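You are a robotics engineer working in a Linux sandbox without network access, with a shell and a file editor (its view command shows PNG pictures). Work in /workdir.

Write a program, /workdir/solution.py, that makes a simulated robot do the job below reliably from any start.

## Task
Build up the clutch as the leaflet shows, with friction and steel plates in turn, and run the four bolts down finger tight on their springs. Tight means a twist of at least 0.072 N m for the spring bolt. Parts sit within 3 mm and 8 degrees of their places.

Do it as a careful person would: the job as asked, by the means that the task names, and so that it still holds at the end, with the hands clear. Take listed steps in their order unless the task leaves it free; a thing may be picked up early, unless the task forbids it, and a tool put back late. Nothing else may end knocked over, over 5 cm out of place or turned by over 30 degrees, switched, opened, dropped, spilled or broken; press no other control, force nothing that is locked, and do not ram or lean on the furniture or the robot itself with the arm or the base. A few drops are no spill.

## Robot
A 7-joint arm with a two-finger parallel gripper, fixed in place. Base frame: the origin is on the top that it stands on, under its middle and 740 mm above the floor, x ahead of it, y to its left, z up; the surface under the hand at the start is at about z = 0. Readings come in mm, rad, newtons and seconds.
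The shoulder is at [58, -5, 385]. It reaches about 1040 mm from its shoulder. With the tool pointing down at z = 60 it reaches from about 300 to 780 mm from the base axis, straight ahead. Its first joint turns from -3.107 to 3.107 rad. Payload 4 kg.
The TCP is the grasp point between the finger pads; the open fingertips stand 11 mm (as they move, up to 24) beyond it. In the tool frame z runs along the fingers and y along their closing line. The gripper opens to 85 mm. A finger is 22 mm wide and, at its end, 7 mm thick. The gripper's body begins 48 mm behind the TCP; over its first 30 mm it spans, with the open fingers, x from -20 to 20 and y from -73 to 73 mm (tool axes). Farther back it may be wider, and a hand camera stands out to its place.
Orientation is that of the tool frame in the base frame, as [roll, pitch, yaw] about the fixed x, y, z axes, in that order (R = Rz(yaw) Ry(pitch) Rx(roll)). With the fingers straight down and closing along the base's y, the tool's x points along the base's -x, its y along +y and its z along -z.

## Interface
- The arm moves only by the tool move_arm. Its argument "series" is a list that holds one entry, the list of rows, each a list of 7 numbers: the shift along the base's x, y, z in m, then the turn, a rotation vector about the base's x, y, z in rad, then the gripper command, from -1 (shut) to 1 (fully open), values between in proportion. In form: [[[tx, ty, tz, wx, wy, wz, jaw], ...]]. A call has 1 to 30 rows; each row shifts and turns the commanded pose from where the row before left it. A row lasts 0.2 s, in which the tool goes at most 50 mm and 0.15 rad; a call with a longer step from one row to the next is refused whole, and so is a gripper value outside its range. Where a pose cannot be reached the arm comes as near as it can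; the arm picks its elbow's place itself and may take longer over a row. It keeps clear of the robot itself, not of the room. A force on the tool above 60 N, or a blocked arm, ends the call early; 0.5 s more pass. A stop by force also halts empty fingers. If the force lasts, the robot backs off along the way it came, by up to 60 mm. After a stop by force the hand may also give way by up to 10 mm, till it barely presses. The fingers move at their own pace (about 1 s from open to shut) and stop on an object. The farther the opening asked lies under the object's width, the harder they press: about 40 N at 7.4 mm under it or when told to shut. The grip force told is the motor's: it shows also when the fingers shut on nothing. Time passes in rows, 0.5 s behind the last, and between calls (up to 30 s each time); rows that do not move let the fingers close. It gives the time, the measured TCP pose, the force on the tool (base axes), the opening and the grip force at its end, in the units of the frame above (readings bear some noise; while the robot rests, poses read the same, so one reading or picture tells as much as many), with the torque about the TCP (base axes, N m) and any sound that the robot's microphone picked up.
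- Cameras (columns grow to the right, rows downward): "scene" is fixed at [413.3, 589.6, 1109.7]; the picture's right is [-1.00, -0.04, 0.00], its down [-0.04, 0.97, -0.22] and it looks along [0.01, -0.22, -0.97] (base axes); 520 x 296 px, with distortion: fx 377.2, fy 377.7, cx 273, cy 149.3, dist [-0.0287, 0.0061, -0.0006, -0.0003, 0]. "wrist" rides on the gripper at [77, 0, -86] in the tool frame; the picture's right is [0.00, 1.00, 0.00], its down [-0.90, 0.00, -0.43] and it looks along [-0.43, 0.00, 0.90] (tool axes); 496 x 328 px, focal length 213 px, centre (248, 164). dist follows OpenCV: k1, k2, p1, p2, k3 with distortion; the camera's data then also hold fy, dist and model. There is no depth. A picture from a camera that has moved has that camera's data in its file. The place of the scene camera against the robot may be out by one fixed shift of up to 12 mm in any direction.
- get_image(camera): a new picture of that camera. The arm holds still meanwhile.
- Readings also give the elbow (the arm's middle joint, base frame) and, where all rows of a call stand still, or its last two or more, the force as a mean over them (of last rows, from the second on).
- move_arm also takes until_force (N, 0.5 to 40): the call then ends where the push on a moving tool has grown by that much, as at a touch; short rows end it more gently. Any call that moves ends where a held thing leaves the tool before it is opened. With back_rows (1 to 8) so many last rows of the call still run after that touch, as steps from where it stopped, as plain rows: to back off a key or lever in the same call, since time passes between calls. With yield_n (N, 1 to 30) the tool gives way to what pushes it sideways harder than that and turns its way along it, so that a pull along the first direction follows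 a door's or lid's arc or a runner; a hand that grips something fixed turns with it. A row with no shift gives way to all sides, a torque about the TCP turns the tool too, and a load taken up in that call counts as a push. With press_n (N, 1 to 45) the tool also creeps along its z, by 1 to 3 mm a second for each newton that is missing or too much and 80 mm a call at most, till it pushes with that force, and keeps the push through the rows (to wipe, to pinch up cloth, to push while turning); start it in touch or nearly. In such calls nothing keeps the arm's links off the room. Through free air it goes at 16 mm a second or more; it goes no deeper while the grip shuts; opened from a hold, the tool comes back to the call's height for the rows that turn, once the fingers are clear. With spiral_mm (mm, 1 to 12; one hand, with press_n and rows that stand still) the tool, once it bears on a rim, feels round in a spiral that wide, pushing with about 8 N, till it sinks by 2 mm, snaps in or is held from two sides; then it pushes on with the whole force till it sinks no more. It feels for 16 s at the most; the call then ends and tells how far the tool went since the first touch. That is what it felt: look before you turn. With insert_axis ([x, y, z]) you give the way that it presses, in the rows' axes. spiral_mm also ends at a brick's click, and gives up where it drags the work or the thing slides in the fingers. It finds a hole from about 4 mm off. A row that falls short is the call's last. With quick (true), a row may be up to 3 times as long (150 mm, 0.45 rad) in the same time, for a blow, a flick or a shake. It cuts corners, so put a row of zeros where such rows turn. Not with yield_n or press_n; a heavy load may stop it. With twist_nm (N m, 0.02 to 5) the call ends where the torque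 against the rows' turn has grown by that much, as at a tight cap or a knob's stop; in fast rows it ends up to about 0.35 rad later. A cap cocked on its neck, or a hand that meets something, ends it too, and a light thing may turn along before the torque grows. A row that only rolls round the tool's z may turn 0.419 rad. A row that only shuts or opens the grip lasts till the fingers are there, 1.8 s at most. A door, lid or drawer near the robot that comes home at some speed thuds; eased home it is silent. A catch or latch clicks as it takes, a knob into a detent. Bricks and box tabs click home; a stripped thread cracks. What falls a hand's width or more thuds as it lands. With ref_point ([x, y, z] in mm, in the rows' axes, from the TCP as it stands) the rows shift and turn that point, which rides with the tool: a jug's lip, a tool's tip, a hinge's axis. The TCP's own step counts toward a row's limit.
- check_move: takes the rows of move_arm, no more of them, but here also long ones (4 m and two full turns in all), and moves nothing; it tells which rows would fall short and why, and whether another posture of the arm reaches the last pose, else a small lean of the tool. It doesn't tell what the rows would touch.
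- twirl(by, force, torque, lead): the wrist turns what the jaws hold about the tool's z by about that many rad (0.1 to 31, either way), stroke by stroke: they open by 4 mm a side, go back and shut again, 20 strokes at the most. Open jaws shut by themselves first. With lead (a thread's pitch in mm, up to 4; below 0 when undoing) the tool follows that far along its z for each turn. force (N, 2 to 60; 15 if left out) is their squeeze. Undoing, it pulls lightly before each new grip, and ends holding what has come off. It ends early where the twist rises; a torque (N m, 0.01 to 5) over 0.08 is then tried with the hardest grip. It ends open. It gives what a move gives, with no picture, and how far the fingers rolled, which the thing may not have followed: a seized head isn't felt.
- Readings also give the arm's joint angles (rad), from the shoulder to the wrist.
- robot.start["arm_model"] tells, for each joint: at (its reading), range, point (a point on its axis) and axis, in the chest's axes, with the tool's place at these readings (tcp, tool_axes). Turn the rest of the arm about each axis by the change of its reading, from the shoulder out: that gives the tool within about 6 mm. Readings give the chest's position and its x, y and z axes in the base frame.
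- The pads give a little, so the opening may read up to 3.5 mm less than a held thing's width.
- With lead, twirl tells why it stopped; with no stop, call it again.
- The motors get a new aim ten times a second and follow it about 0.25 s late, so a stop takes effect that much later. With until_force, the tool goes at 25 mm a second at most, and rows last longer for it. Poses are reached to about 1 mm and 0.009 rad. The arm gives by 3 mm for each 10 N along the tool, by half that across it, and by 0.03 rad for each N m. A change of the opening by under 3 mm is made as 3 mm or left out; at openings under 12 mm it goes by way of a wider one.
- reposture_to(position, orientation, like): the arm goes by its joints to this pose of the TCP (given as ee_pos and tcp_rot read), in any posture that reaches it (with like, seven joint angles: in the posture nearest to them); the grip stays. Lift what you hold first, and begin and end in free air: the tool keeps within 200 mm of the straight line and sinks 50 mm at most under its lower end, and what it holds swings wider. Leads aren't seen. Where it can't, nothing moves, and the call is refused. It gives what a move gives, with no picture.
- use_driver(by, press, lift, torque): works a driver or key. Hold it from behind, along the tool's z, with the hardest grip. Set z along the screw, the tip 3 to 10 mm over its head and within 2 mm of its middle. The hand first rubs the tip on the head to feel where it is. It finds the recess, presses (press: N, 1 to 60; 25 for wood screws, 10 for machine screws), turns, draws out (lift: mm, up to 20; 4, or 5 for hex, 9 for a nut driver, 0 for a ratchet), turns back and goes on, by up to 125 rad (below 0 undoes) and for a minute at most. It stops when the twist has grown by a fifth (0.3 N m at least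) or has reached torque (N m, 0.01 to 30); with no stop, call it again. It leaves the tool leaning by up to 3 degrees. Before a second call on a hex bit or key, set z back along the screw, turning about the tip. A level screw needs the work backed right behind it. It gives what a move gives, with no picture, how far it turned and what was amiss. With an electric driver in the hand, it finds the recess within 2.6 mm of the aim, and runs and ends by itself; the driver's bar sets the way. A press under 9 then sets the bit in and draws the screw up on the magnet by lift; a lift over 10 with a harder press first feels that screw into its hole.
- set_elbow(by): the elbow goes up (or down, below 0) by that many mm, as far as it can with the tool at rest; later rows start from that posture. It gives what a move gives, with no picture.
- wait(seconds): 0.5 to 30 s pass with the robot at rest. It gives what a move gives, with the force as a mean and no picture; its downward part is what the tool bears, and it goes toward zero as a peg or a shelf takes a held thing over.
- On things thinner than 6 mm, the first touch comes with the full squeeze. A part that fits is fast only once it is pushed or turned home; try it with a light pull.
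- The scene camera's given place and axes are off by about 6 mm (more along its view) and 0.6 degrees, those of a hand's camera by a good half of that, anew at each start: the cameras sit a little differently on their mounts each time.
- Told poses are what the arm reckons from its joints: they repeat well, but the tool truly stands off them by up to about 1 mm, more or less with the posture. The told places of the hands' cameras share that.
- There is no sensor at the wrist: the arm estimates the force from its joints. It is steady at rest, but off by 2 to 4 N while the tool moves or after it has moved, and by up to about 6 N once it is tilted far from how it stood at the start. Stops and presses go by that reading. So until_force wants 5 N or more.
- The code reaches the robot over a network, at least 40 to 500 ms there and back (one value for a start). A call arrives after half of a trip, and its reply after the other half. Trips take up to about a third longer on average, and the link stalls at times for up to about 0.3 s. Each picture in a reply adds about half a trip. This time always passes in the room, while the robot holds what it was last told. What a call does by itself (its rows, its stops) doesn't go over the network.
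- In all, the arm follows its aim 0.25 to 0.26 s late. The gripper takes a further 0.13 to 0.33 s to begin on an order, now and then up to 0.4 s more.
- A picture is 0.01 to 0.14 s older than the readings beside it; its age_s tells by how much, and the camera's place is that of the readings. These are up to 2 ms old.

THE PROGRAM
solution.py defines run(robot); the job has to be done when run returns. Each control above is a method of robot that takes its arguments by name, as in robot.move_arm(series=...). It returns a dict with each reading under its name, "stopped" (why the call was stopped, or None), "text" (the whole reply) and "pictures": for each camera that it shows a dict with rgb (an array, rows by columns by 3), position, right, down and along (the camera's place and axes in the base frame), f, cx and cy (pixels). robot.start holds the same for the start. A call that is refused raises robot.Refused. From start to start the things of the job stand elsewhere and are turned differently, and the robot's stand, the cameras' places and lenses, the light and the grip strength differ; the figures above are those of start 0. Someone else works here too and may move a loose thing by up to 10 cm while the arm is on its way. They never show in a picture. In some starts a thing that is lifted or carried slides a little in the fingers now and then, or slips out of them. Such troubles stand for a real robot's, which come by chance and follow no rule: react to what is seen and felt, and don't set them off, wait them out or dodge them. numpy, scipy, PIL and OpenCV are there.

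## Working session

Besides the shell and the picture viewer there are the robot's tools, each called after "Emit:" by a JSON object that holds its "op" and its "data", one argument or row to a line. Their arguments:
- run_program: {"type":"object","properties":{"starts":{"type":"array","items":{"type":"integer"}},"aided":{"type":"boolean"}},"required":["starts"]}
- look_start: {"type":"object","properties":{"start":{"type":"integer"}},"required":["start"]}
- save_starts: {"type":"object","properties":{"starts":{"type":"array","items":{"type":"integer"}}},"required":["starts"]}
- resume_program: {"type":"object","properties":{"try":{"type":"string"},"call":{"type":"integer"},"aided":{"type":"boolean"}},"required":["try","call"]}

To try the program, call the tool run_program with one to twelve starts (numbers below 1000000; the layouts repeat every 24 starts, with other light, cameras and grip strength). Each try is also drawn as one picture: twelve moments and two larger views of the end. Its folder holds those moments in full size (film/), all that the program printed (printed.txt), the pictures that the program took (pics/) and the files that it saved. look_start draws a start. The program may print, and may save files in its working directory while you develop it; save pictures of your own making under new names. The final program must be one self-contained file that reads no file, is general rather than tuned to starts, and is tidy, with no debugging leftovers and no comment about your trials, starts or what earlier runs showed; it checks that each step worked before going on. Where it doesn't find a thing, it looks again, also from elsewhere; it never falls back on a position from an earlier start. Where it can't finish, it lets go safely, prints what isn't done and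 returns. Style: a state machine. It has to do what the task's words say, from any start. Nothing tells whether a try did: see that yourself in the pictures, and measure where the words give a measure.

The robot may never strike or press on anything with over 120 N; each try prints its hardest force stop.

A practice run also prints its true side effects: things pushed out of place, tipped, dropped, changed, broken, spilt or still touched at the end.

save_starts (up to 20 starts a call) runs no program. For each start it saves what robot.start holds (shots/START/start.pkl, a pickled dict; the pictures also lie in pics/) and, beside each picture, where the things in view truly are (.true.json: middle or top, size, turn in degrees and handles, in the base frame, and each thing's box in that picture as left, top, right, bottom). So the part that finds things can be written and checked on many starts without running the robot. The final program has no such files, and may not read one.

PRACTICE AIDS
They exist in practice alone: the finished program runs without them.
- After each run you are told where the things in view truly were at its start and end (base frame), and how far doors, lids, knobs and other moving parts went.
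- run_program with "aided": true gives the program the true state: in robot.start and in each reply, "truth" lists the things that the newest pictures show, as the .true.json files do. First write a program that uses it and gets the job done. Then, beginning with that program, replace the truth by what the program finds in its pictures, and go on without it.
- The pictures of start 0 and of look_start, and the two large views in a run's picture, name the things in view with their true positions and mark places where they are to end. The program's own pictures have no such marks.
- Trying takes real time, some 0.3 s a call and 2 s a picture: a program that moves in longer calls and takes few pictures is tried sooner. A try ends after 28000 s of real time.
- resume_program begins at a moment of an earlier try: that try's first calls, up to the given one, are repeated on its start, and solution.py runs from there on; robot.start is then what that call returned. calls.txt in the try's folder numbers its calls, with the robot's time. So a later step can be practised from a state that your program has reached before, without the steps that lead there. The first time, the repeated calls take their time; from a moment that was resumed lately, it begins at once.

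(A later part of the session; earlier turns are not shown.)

View /workdir/v/a.png

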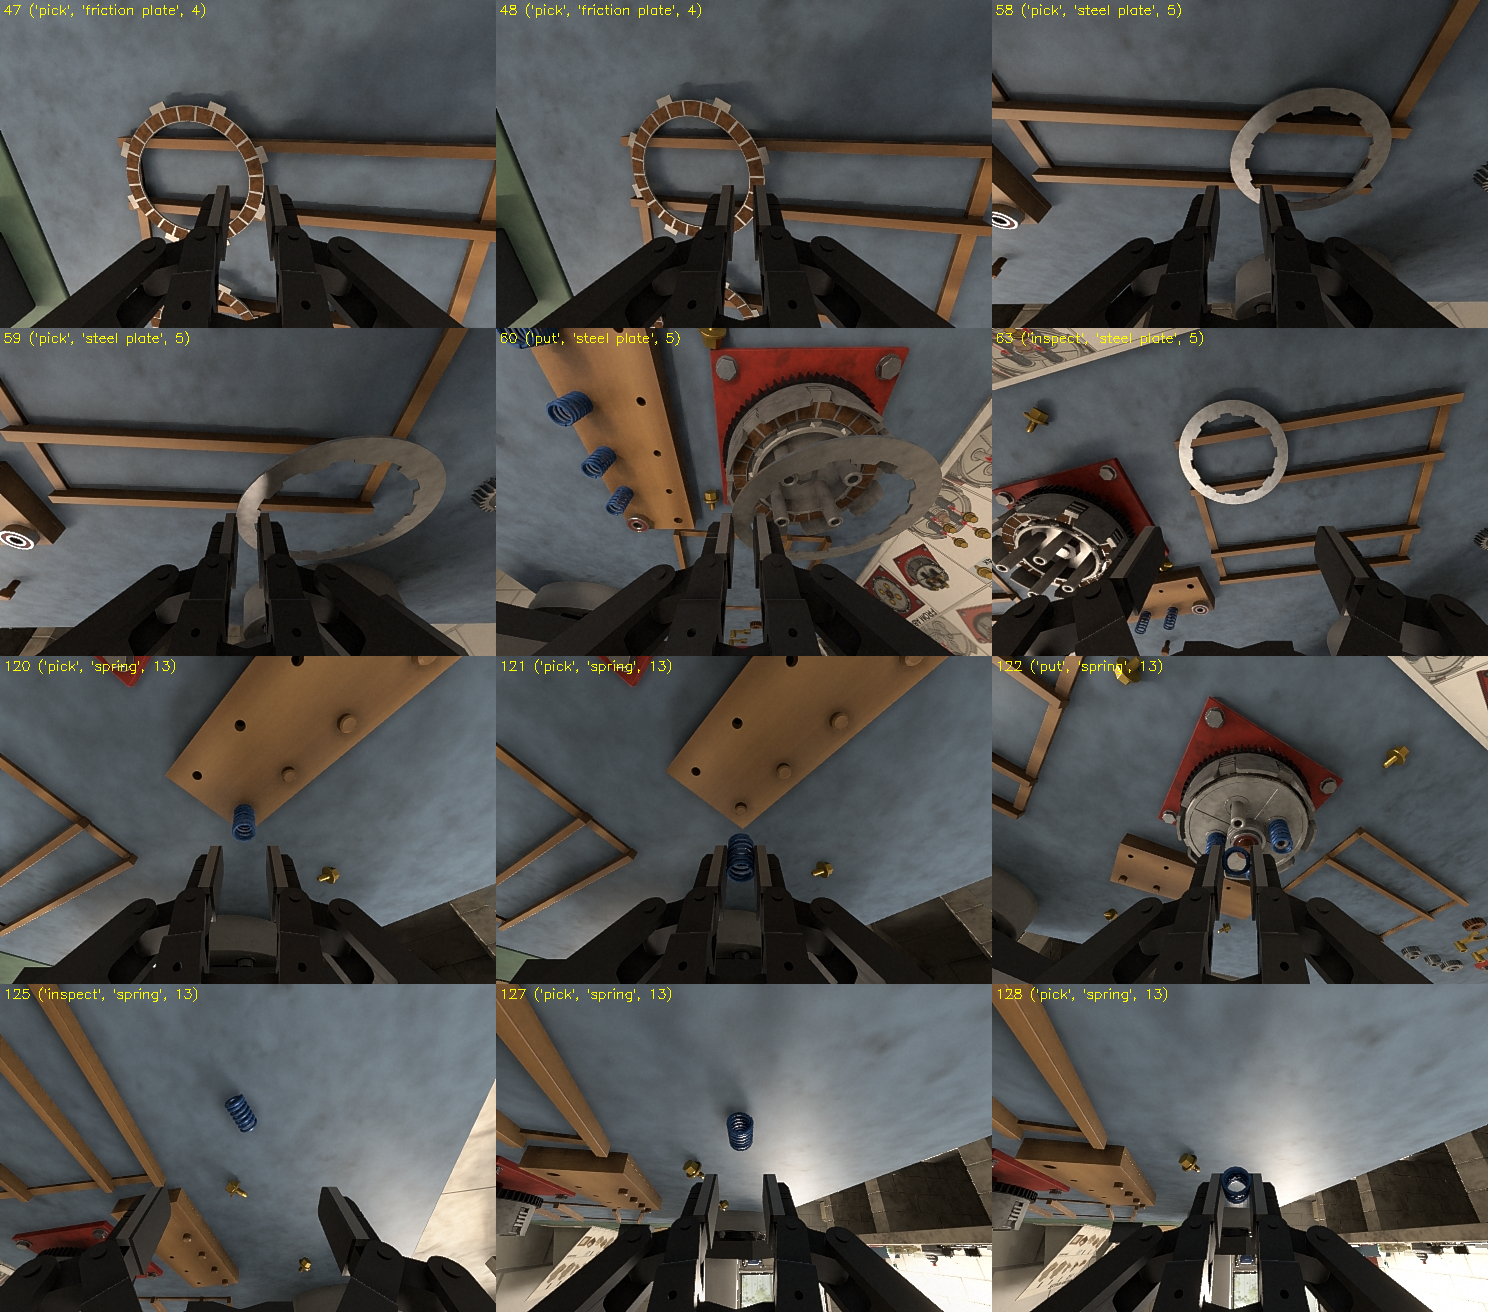

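```bash
cd /workdir && cat src/c_vision.py
```

```text
# ---------------------------------------------------------------------------------------------
# Pictures and the fitting of outlines
# ---------------------------------------------------------------------------------------------

NO_SHIFT = Pose(np.zeros(3))
CAMERA_ON_TOOL = Pose(vec(77, 0, -86), np.array([[0, -0.902, -0.432], [1, 0, 0], [0, -0.432, 0.902]]))


def ramp(values, low, high):
    return np.clip((values - low) / (high - low), 0, 1).astype(np.float32)


def sample(image, uv):
    """Bilinear samples of an image; zero outside it."""
    flat = np.clip(uv.reshape(-1, 2), -1e4, 1e4).astype(np.float32)
    count = len(flat)
    flat = np.vstack([flat, np.zeros((512 - count % 512, 2), np.float32)]).reshape(-1, 512, 2)
    values = cv2.remap(image, flat, None, cv2.INTER_LINEAR)
    return values.reshape(-1, *image.shape[2:])[:count].reshape(uv.shape[:-1] + image.shape[2:])


class Picture:
    """A picture with its camera. Those of the hand camera know the tool's pose and opening."""

    def __init__(self, data, mount=NO_SHIFT, tool=None, opening=None, mat=None):
        self.rgb = np.asarray(data["rgb"], np.float32)
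        u, _, vt = np.linalg.svd(np.stack([data["right"], data["down"], data["along"]], 1))
        self.told = Pose(vec(*data["position"]), u @ vt)
        self.camera = self.told @ mount
        self.focal = vec(data["f"], data.get("fy", data["f"]))
        self.centre = vec(data["cx"], data["cy"])
        self.dist = vec(*data["dist"]) if data.get("dist") is not None else np.zeros(5)
        self.tool, self.opening = tool, opening
        self.smooth = cv2.GaussianBlur(self.rgb, (0, 0), 0.6)
        self.free = np.ones(self.rgb.shape[:2], np.float32)
        self.free[:2], self.free[-2:], self.free[:, :2], self.free[:, -2:] = 0, 0, 0, 0
        if tool is not None:
            self.mask_hand()
        self.set_mat(vec(100, 100, 100) if mat is None else mat)

    def set_mat(self, mat):
        """Colours are judged as log ratios to the colour of the bench mat."""
        tone = np.log((self.smooth + 6) / (mat + 6)).astype(np.float32)
        self.red = tone[..., 0] - tone[..., 1]
        self.yellow = tone[..., 1] - tone[..., 2]
        self.warm = tone[..., 0] - tone[..., 2]
        self.bright = tone[..., 1]

    def mask_hand(self):
        fingers, links = finger_points(self.opening), hand_balls(self.opening)[:-len(BODY_BALLS)]
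        links = (links[:, None, :3] + 10 * np.vstack([np.eye(3), -np.eye(3)])).reshape(-1, 3)
        hand = np.zeros(self.free.shape, np.uint8)
        for points, side in itertools.product((fingers, links), (-1, 1)):
            self.fill(hand, self.tool(points[side * points[:, 1] >= 0]))
        self.fill(hand, self.tool(list(itertools.product((-20, 20), (-40, 40), (-48, -60)))))
        self.free[cv2.dilate(hand, np.ones((3, 3))) > 0] = 0

    def fill(self, mask, points, value=1):
        """Paints the convex hull of some points into a mask."""
        uv = self.project(points)
        uv = np.round(16 * uv[np.abs(uv).max(1) < 5e3]).astype(np.int32)
        if len(uv) > 2:
            cv2.fillConvexPoly(mask, cv2.convexHull(uv), value, shift=4)

    def cover(self, solids, grow=0):
        """The pixels that the solids take up."""
        mask = np.zeros(self.free.shape, np.uint8)
        for solid in solids:
            for piece in solid.pieces():
                self.fill(mask, piece)
        return cv2.dilate(mask, np.ones((2 * grow + 1, 2 * grow + 1))) > 0

    def project(self, points):
        q = self.camera.local(points)
        xy = q[..., :2] / np.maximum(q[..., 2:], 1e-3)
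        if self.dist.any():
            k1, k2, p1, p2, k3 = self.dist
            x, y = xy[..., 0], xy[..., 1]
            r2 = np.minimum(x * x + y * y, 2.5)
            gain = 1 + r2 * (k1 + r2 * (k2 + r2 * k3))
            xy = np.stack([x * gain + 2 * p1 * x * y + p2 * (r2 + 2 * x * x),
                           y * gain + p1 * (r2 + 2 * y * y) + 2 * p2 * x * y], -1)
        return self.centre + self.focal * xy

    def rays(self, uv):
        """The directions in which pixels of an undistorted picture look."""
        xy = (uv - self.centre) / self.focal
        return unit(np.concatenate([xy, np.ones_like(xy[..., :1])], -1)) @ self.camera.R.T

    def at(self, image, points):
        return sample(image, self.project(points))

    def sees(self, points, solids=()):
        """Which points are in the picture and hidden by neither the hand nor the solids."""
        points = np.asarray(points, float)
        seen = self.at(self.free, points) > 0.99
        if solids:
            steps = np.r_[1.5:30:2.0, 30:130:5.0][:, None]
            way = points[..., None, :] + steps * unit(self.camera.p - points)[..., None, :]
            seen &= clearance(solids, way, table=False) > -0.3
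        return seen

    def find_edges(self, points, tangents, reach):
        """For points of an outline: picture normals, the offsets of the nearest edges, validity."""
        uv = self.project(points)
        along = unit(self.project(points + 0.1 * tangents) - uv)
        normal = np.stack([-along[:, 1], along[:, 0]], 1)
        offsets = np.arange(-reach - 0.5, reach + 0.51, 0.25)
        profile = sample(self.smooth, uv[:, None] + offsets[:, None] * normal[:, None])
        slope = np.linalg.norm(profile[:, 4:] - profile[:, :-4], axis=-1)
        offsets = offsets[2:-2]
        best = (slope * np.exp(-0.5 * (offsets / reach) ** 2)).argmax(1)
        peak = slope[np.arange(len(best)), best]
        near = np.abs(offsets - offsets[best][:, None]) <= 1
        weight = np.maximum(slope - 0.6 * peak[:, None], 0) * near
        offset = (weight * offsets).sum(1) / (weight.sum(1) + 1e-9)
        return normal, offset, (best > 0) & (best < len(offsets) - 1) & (peak > 6)

    def edge_strength(self, points, tangents):
        """How plainly an edge runs through each point along its tangent, from 0 to 1."""
        uv = self.project(points)
        along = 0.7 * unit(self.project(points + 0.1 * tangents) - uv)
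        across = np.stack([-along[..., 1], along[..., 0]], -1)
        slopes = [np.linalg.norm(sample(self.smooth, uv + d) - sample(self.smooth, uv - d), axis=-1)
                  for d in (across, along)]
        slope = np.maximum(slopes[0] - slopes[1], 0)
        return slope / (slope + 15) * (sample(self.free, uv) > 0.99)


class Grid:
    """A level square of cells onto which pictures are laid."""

    def __init__(self, centre, half, cell, height):
        self.cell = cell
        ticks = np.arange(-int(half / cell), int(half / cell) + 1) * cell
        x, y = np.meshgrid(centre[0] + ticks, centre[1] + ticks)
        self.points = np.stack([x, y, np.full_like(x, height)], -1)

    def mosaic(self, pictures, feature):
        """A feature of the pictures on the grid, nearer cameras counting more, and where seen."""
        total, weight = 0.0, 0.0
        for picture in pictures:
            uv = picture.project(self.points)
            span = np.linalg.norm(self.points - picture.camera.p, axis=-1)
            share = (sample(picture.free, uv) > 0.99) * (300 / span) ** 10
            total, weight = total + share * sample(feature(picture), uv), weight + share
        return (total / (weight + 1e-12)).astype(np.float32), weight > 0

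    def matches(self, image, template, radius, yaws, count, apart):
        """The best places of a template as (score, level pose).

        The template maps x and y to a list of (region, weight); the score is the weighted sum of
        the image's means over the regions.
        """
        ticks = np.arange(-int(radius / self.cell), int(radius / self.cell) + 1) * self.cell
        x, y = np.meshgrid(ticks, ticks)
        best, turn = np.full(image.shape, -9.0), np.zeros(image.shape)
        for yaw in yaws:
            c, s = np.cos(yaw), np.sin(yaw)
            kernel = sum(weight * region / region.sum()
                         for region, weight in template(c * x + s * y, c * y - s * x))
            score = cv2.filter2D(image, -1, kernel.astype(np.float32),
                                 borderType=cv2.BORDER_CONSTANT)
            turn[score > best] = yaw
            best = np.maximum(best, score)
        found = []
        for _ in range(count):
            k = np.unravel_index(best.argmax(), best.shape)
            found.append((float(best[k]), level(*self.points[k], turn[k])))
            best[flat_distance(self.points, self.points[k]) < apart] = -9
        return found


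@dataclass
class Outline:
    """Edge points of a shape. Where the wall under an edge faces the camera, its foot counts."""
    points: np.ndarray
    tangents: np.ndarray
    walls: np.ndarray                        # outward normals times the wall's height

    def __add__(self, other):
        return Outline(np.vstack([self.points, other.points]),
                       np.vstack([self.tangents, other.tangents]),
                       np.vstack([self.walls, other.walls]))

    def moved(self, pose):
        return Outline(pose(self.points), self.tangents @ pose.R.T, self.walls @ pose.R.T)

    def repeated(self, count):
        copies = [self.moved(level(0, 0, 0, 2 * PI * k / count)) for k in range(count)]
        return sum(copies[1:], copies[0])

    def seen_from(self, pose, eye):
        """The points and tangents in the base frame, and how far each can be trusted."""
        sight = unit(pose.local(eye) - self.points)
        facing = (self.walls * sight).sum(1)
        points = self.points - np.outer((facing > 0) * np.linalg.norm(self.walls, axis=1), UP)
        return pose(points), self.tangents @ pose.R.T, np.where(facing > 0.3, 0.4, 1.0)


def arc(radius, z, count, start=0.0, end=2 * PI, wall=0.0, centre=(0, 0)):
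    """Edge points on a circle; wall is the height under it, below zero for a bore."""
    angles = start + (end - start) * (np.arange(count) + 0.5) / count
    return Outline(radius * heading(angles) + [*centre, z], heading(angles + PI / 2),
                   wall * heading(angles))


def stroke(start, end, count, wall=0.0):
    """Edge points on a level line whose wall is on its right."""
    start, end = vec(*start), vec(*end)
    along = np.tile(unit(end - start), (count, 1))
    points = start + np.outer((np.arange(count) + 0.5) / count, end - start)
    return Outline(points, along, wall * np.cross(along, UP))


def rectangle(half_x, half_y, z, count, wall=0.0):
    sides = (stroke((half_x, -half_y, z), (half_x, half_y, z), count, wall)
             + stroke((half_x, half_y, z), (-half_x, half_y, z), count, wall))
    return sides.repeated(2)


def scan_outline(pictures, outline, poses, hiders=lambda pose: ()):
    """How well the pictures' edges bear out an outline at each of some poses near each other."""
    scores = np.zeros(len(poses))
    for picture in pictures:
        points, tangents, trust = outline.seen_from(poses[0], picture.camera.p)
        seen = picture.sees(points, hiders(poses[0]))
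        points, tangents = poses[0].local(points[seen]), tangents[seen] @ poses[0].R
        p, R = np.array([pose.p for pose in poses]), np.array([pose.R.T for pose in poses])
        scores += picture.edge_strength(points @ R + p[:, None], tangents @ R) @ trust[seen]
    return scores / (len(pictures) * len(outline.points))


def slide_outline(pictures, outline, pose, span, step, hiders=lambda pose: ()):
    """The level shift of a pose, by span at most, at which an outline fits the pictures best."""
    ticks = np.arange(-int(span / step), int(span / step) + 1) * step
    poses = [pose] + [pose.shifted((x, y, 0)) for x in ticks for y in ticks]
    return poses[scan_outline(pictures, outline, poses, hiders).argmax()]


def freedoms(spread, axes=np.eye(3)):
    """Columns for how far a pose may be off: three shifts and three turns along some axes."""
    return linalg.block_diag(axes, axes) * spread


def fit_outline(pictures, outline, pose, free, reaches, hiders=lambda pose: (), mount=None):
    """Moves an outline onto the edges in the pictures; returns its pose and the share that fits.

    With a mount, the hand camera's error is fitted too, and returned as a third value.
    """
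    share, drift = 0.0, np.zeros(6)
    if mount is not None:
        spread = vec(5, 5, 8, 0.012, 0.012, 0.012)
        free = linalg.block_diag(free, freedoms(spread))
        drift = np.r_[drift, mount.offset_from(NO_SHIFT) / spread]
    for reach in reaches:
        rows, misses, weights, looked = [], [], [], 0
        for picture in pictures:
            points, tangents, trust = outline.seen_from(pose, picture.camera.p)
            seen = picture.sees(points, hiders(pose))
            if seen.sum() < 3:
                continue
            looked += seen.sum()
            normal, offset, valid = picture.find_edges(points[seen], tangents[seen], reach)
            points, normal = points[seen][valid], normal[valid] * picture.focal
            q = picture.camera.local(points)
            pull = np.c_[normal, -(normal * q[:, :2]).sum(1) / q[:, 2]] / q[:, 2:]
            push = pull @ picture.camera.R.T
            columns = [push, np.cross(points - pose.p, push)]
            rows.append(np.hstack(columns + ([] if mount is None else [-pull, -np.cross(q, pull)])))
            misses.append(offset[valid])
            weights.append(trust[seen][valid])
        if not looked:
            break
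        rows, misses, weights = np.vstack(rows) @ free, np.concatenate(misses), np.concatenate(weights)
        step = np.zeros(len(drift))
        for scale in (0.6 * reach, 0.4 * reach, 0.25 * reach, 0.25 * reach):
            w = weights / (1 + ((misses - rows @ step) / scale) ** 2) ** 2
            step = np.linalg.solve((rows.T * w) @ rows + np.eye(len(drift)),
                                   (rows.T * w) @ misses - drift)
        pose, drift = pose.nudged(free @ step), drift + step
        share = float((np.abs(misses - rows @ step) < 0.7).sum() / looked)
        if mount is not None:
            mount = mount @ NO_SHIFT.nudged((free @ step)[6:])
            for picture in pictures:
                picture.camera = picture.told @ mount
    return (pose, share) if mount is None else (pose, share, mount)


class Patch:
    """The piece of a picture round a small part, with how much each pixel is of its colour."""
    FINE = 4

    def __init__(self, picture, place, size, colour, hiders=(), alike=()):
        """Pixels behind the hiders or on solids that are alike in colour do not count."""
        self.picture = picture
        depth = max(picture.camera.local(place)[2], 50.0)
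        half = int(size * picture.focal[0] / depth * 1.25) + 3
        self.corner = np.round(picture.project(place)) - half
        uv = np.stack(np.meshgrid(*[np.arange(2 * half + 1)] * 2), -1) + self.corner
        self.share = sample(colour(picture), uv)
        self.weight = sample(picture.free * ~picture.cover(alike, 1), uv)
        if hiders:
            span = np.linalg.norm(place - picture.camera.p) - 10
            seen = picture.sees(picture.camera.p + span * picture.rays(uv[::3, ::3]), hiders)
            self.weight *= cv2.resize(seen.astype(np.float32), self.share.shape)

    def draw(self, pieces, pose):
        fine = np.zeros(np.multiply(self.share.shape, self.FINE), np.uint8)
        for piece in pieces:
            uv = (self.picture.project(pose(piece)) - self.corner + 0.5) * self.FINE - 0.5
            uv -= 0.6 * unit(uv - uv.mean(0))           # filling takes in the border's pixels
            hull = cv2.convexHull(np.round(16 * np.clip(uv, -2e3, 2e3)).astype(np.int32))
            cv2.fillConvexPoly(fine, hull, 255, shift=4)
        image = cv2.resize(fine, self.share.shape, interpolation=cv2.INTER_AREA)
        return cv2.GaussianBlur(image.astype(np.float32) / 255, (0, 0), 0.7)

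    def misses(self, pieces, pose):
        return ((self.share - self.draw(pieces, pose)) * self.weight).ravel()

    def overlap(self, pieces, pose):
        """How well the shape and the colour cover each other, from 0 to 1."""
        drawn = self.draw(pieces, pose)
        near = self.weight * (cv2.dilate(drawn, np.ones((13, 13))) > 0.3)
        both, either = np.minimum(drawn, self.share) * near, np.maximum(drawn, self.share) * near
        return float(1.05 * both.sum() / (either.sum() + 0.05 * drawn.sum() + 1e-6))


def fit_silhouette(patches, pieces, pose, free, rounds=8):
    """Moves a shape onto its colour in the patches; returns its pose and the mean overlap."""
    sizes = np.linalg.norm(free * vec(1, 1, 1, 10, 10, 10)[:, None], axis=0)
    free, nudges = free[:, sizes > 0.05], 0.5 / sizes[sizes > 0.05]
    drift = np.zeros(len(nudges))

    def misses(at):
        return np.concatenate([patch.misses(pieces, at) for patch in patches])

    for _ in range(rounds):
        rows = np.stack([(misses(pose.nudged(-size * way)) - misses(pose.nudged(size * way))) / (2 * size)
                         for way, size in zip(free.T, nudges)], 1)
        step = np.linalg.solve(rows.T @ rows + np.eye(len(drift)), rows.T @ misses(pose) - drift)
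        pose, drift = pose.nudged(free @ step), drift + step
        if np.abs(step / nudges).max() < 0.05:
            break
    return pose, float(np.mean([patch.overlap(pieces, pose) for patch in patches]))
```

```bash
cd /workdir && cat src/d_shapes.py
```

```text
# ---------------------------------------------------------------------------------------------
# The fixed things: basket, leaflet, spring block and plate rests
# ---------------------------------------------------------------------------------------------

BASE_HALF, BASE_TOP = (78.0, 72.0), 7.0
FLANGE_TOP, HUB_TOP, RIM_TOP, POST_TOP = 41.8, 57.7, 67.0, 85.9
PLATE_PAIR, PLATE_SEAT, BEARING_SEAT, PIN_SEAT = 4.55, 58.2, 72.4, 67.3
SPRING_SEAT, SPRING_TOP, THREAD_START, BOLT_SEAT = 63.4, 90.3, 96.5, 90.0
POSTS = [vec(x * 19.85, y * 19.85, POST_TOP) for x, y in ((1, 1), (-1, -1), (-1, 1), (1, -1))]
POST_HOLES = arc(3.06, POST_TOP, 16, centre=POSTS[0][:2]).repeated(4)
BASE_OUTLINE = rectangle(*BASE_HALF, BASE_TOP, 24, wall=BASE_TOP)
RIM_OUTLINE = (arc(58.9, RIM_TOP, 5, 0.2, PI / 4 - 0.2)
               + arc(61.5, RIM_TOP, 5, 0.2, PI / 4 - 0.2)).repeated(8)
BASKET_OUTLINE = (POST_HOLES + BASE_OUTLINE + RIM_OUTLINE + arc(37.9, HUB_TOP, 40)
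                  + arc(6.7, 52.3, 16))


def basket_hiders(pose):
    return [Tube(pose, 74, 9, 20), Tube(pose, 61, 0, RIM_TOP - 1, 59),
            Tube(pose, 41, 0, HUB_TOP - 1, 38.5)] + [
        Tube(pose @ level(*post[:2]), 5.5, 0, POST_TOP - 1) for post in POSTS]


def basket_template(x, y):
    inside = (np.abs(x) < BASE_HALF[0]) & (np.abs(y) < BASE_HALF[1])
    around = (np.abs(x) < BASE_HALF[0] + 15) & (np.abs(y) < BASE_HALF[1] + 15)
    r = np.hypot(x, y)
    return [(inside & (r > 77), 1.0), (around & ~inside, -1.5), (r < 50, -1.0)]


def redness(picture):
    return ramp(picture.red, 0.7, 0.95)


def spot_baskets(picture):
    """Rough poses of what may be the basket on its red base, the likeliest first."""
    grid = Grid((100, 0), 800, 4.0, BASE_TOP)
    red, _ = grid.mosaic([picture], redness)
    found = grid.matches(red, basket_template, 130, np.radians(np.arange(0, 180, 6)), 6, 120)
    ranked = []
    for score, pose in found:
        around = pose(125 * heading(np.linspace(0, 2 * PI, 60)))
        on_mat = (picture.at(picture.warm, around) < -0.05).mean()
        if score > 0.08 and 250 < flat_distance(pose.p, SHOULDER) < 700:
            ranked.append((score * (0.2 + on_mat), level(*pose.p[:2], 0, pose.yaw)))
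    return [pose for _, pose in sorted(ranked, key=lambda item: -item[0])]


def locate_basket(picture, near):
    """The basket's pose in a picture from above, or None."""
    grid = Grid(near, 220, 2.0, BASE_TOP)
    red, _ = grid.mosaic([picture], redness)
    score, rough = grid.matches(red, basket_template, 130, np.radians(np.arange(0, 180, 3)), 1, 1)[0]
    fits = [fit_outline([picture], BASE_OUTLINE, level(*rough.p[:2], 0, rough.yaw + turn),
                        freedoms((10, 10, 8, 0, 0, 0.1)), (4, 3, 2, 1.5), basket_hiders)
            for turn in (0, PI / 2)]
    pose, share = max(fits, key=lambda fit: fit[1])
    if score < 0.15 or share < 0.45:
        return None
    pose, share = fit_outline([picture], BASKET_OUTLINE, pose, freedoms((5, 5, 8, 0.02, 0.02, 0.03)),
                              (2, 1.5), basket_hiders)
    return level(*pose.p[:2], 0, pose.yaw) if share > 0.52 else None


def calibrate(pictures, basket, mount):
    """The basket's pose, the share of its edges that fit, and the error of the camera's mount."""
    marks = BASKET_OUTLINE.points[::8]
    sightings = []
    for picture in pictures:
        picture.camera = picture.told @ mount
        pose = slide_outline([picture], BASKET_OUTLINE, basket, 24, 1.5, basket_hiders)
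        pose, share = fit_outline([picture], BASKET_OUTLINE, pose, freedoms((9, 9, 9, 0.02, 0.02, 0.03)),
                                  (3, 2, 2, 1.5), basket_hiders)
        if share > 0.5:
            sightings.append((picture, picture.camera.local(pose(marks))))
    if len(sightings) < 3:
        return basket, 0.0, mount

    def unpack(x):
        return level(x[0], x[1], 0, x[2]), Pose(x[3:6], rot(x[6:]))

    def misses(x):
        pose, error = unpack(x)
        return np.concatenate([x[3:6] / 5, x[6:] / 0.01] + [
            ((picture.told @ error).local(pose(marks)) - seen).ravel() * 0.2
            for picture, seen in sightings])

    first = np.r_[basket.p[:2], basket.yaw, mount.p, rotvec_of(mount.R)]
    basket, mount = unpack(optimize.least_squares(misses, first, loss="soft_l1", x_scale="jac").x)
    for picture in pictures:
        picture.camera = picture.told @ mount
    return fit_outline(pictures, BASKET_OUTLINE, basket, freedoms((9, 9, 0, 0, 0, 0.05)), (2, 1.5, 1.5),
                       basket_hiders, mount)


def mat_colour(picture, basket):
    """The colour of the bench mat: the middle of the bluer half of what lies round the basket."""
    points = Grid(basket.p, 260, 6.0, 0).points.reshape(-1, 3)
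    colours = picture.at(picture.smooth, points[picture.sees(points)])
    blue = np.log((colours[:, 2] + 6) / (colours[:, 0] + 6))
    return np.median(colours[blue > np.median(blue)], axis=0)


LEAFLET_HALF, LEAFLET_LONG, LEAFLET_LEAN = 210.0, 305.0, np.radians(30)
LEAFLET_SLOPE = Pose(np.zeros(3), rot(vec(PI / 2 + LEAFLET_LEAN, 0, 0)))


def leaflet_solid(pose, margin=0.0):
    """The leaflet whose foot is along the pose's x and which leans back toward its -y."""
    return Box(pose @ LEAFLET_SLOPE @ level(0, LEAFLET_LONG / 2, 60 - margin),
               (LEAFLET_HALF + margin, LEAFLET_LONG / 2 + margin / 4, 60))


def face_leaflet(pictures, basket):
    """The basket's pose turned so that the leaflet is on its -y side, or None if unclear."""
    x, y = np.meshgrid(np.linspace(-130, 130, 30), np.linspace(15, 130, 15))
    sheet = (level(0, -158) @ LEAFLET_SLOPE)(np.stack([x, y, 0 * x], -1).reshape(-1, 3))
    scores = []
    for quarter in range(4):
        points = basket.turned(quarter * PI / 2)(sheet)
        shares = []
        for picture in pictures:
            seen = points[picture.sees(points)]
            paper = ((picture.at(picture.bright, seen) > 0.35) & (picture.at(picture.warm, seen) > 0.25)
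                     & (picture.at(picture.warm, seen) < 0.85))
            shares.append(paper.sum() / max(len(seen), 150))
        scores.append(np.mean(shares))
    best = int(np.argmax(scores))
    return basket.turned(best * PI / 2) if scores[best] > 0.15 else None


def locate_leaflet(pictures, basket):
    """The pose of the middle of the leaflet's foot, or None."""
    sheet = rectangle(LEAFLET_HALF, LEAFLET_LONG / 2, 0, 30).moved(
        LEAFLET_SLOPE @ level(0, LEAFLET_LONG / 2))
    poses = [basket @ level(x, y, 2) for x in np.arange(-150, 151, 3) for y in range(-180, -139, 3)]
    poses.sort(key=lambda pose: flat_distance(pose.p, basket((0, -158, 0))))
    pose, share = fit_outline(pictures, sheet, poses[scan_outline(pictures, sheet, poses).argmax()],
                              freedoms((9, 9, 3, 0.03, 0.01, 0.08)), (5, 4, 3, 2, 1.5))
    return pose if share > 0.55 else None


BLOCK_HALF, BLOCK_TOP, RAIL_TOP = (108.0, 40.0), 20.0, 12.0
WIDE_HOLE = vec(92, 23, BLOCK_TOP)
BLOCK_HOLES = sum((arc(3.5, BLOCK_TOP, 10, centre=(x, 23)) for x in (-92, -46, 0, 46)),
                  arc(5, BLOCK_TOP, 14, centre=WIDE_HOLE[:2]))
BLOCK_OUTLINE = rectangle(*BLOCK_HALF, BLOCK_TOP, 20) + BLOCK_HOLES


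def locate_block(pictures, near, half, hiders):
    """The pose of the wooden block that holds the springs, or None."""
    def template(x, y):
        beyond = np.maximum(np.abs(x) - BLOCK_HALF[0], np.abs(y) - BLOCK_HALF[1])
        return [(beyond < 0, 1.0), ((beyond > 4) & (beyond < 20), -1.0)]

    grid = Grid(near, half, 3.0, BLOCK_TOP)
    wood, _ = grid.mosaic(pictures, brownish)
    score, rough = grid.matches(wood, template, 145, np.radians(np.arange(0, 180, 3)), 1, 1)[0]
    fits = []
    for pose in (level(*rough.p[:2], 0, rough.yaw + turn) for turn in (0, PI)):
        pose = slide_outline(pictures, BLOCK_OUTLINE, pose, 8, 2, lambda _: hiders)
        fits.append(fit_outline(pictures, BLOCK_OUTLINE, pose, freedoms((6, 6, 0, 0, 0, 0.06)), (4, 3, 2, 1.5),
                                lambda _: hiders))
    pose, share = max(fits, key=lambda fit: scan_outline(pictures, BLOCK_HOLES, [fit[0]])[0])
    return pose if score > 0.4 and share > 0.4 else None
```

```bash
cd /workdir && ls && wc -l src/*.py
```

```text
build.py
cks.py
dev1.py
dev2.py
dev3.py
devbase.py
e1.py
e2.py
e3.py
e4.py
exp.py
g1.pkl
g2.pkl
geo.py
known.py
lg.py
lib.py
mock.py
p1.py
p2.py
p3.py
p4.py
p5.py
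pics
rp.pkl
runs
shots
solution.py
src
src_015
src_016
src_023
start0
sub.py
summ.py
t1.py
t10.py
t11.py
t12.py
t13.py
t14.py
t15.py
t16.py
t17.py
t18.py
t19.py
t2.py
t20.py
t21.py
t22.py
t23.py
t24.py
t25.py
t26.py
t3.py
t4.py
t5.py
t6.py
t7.py
t8.py
t9.py
util.py
v
x1.py
x2.py
x3.py
x4.py
x5.py
   216 src/a_base.py
   322 src/b_arm.py
   347 src/c_vision.py
   167 src/d_shapes.py
   264 src/e_parts.py
   204 src/f_bench.py
   164 src/g_eyes.py
   208 src/h_plan.py
   193 src/i_hand.py
   301 src/j_job.py
  2386 total
```

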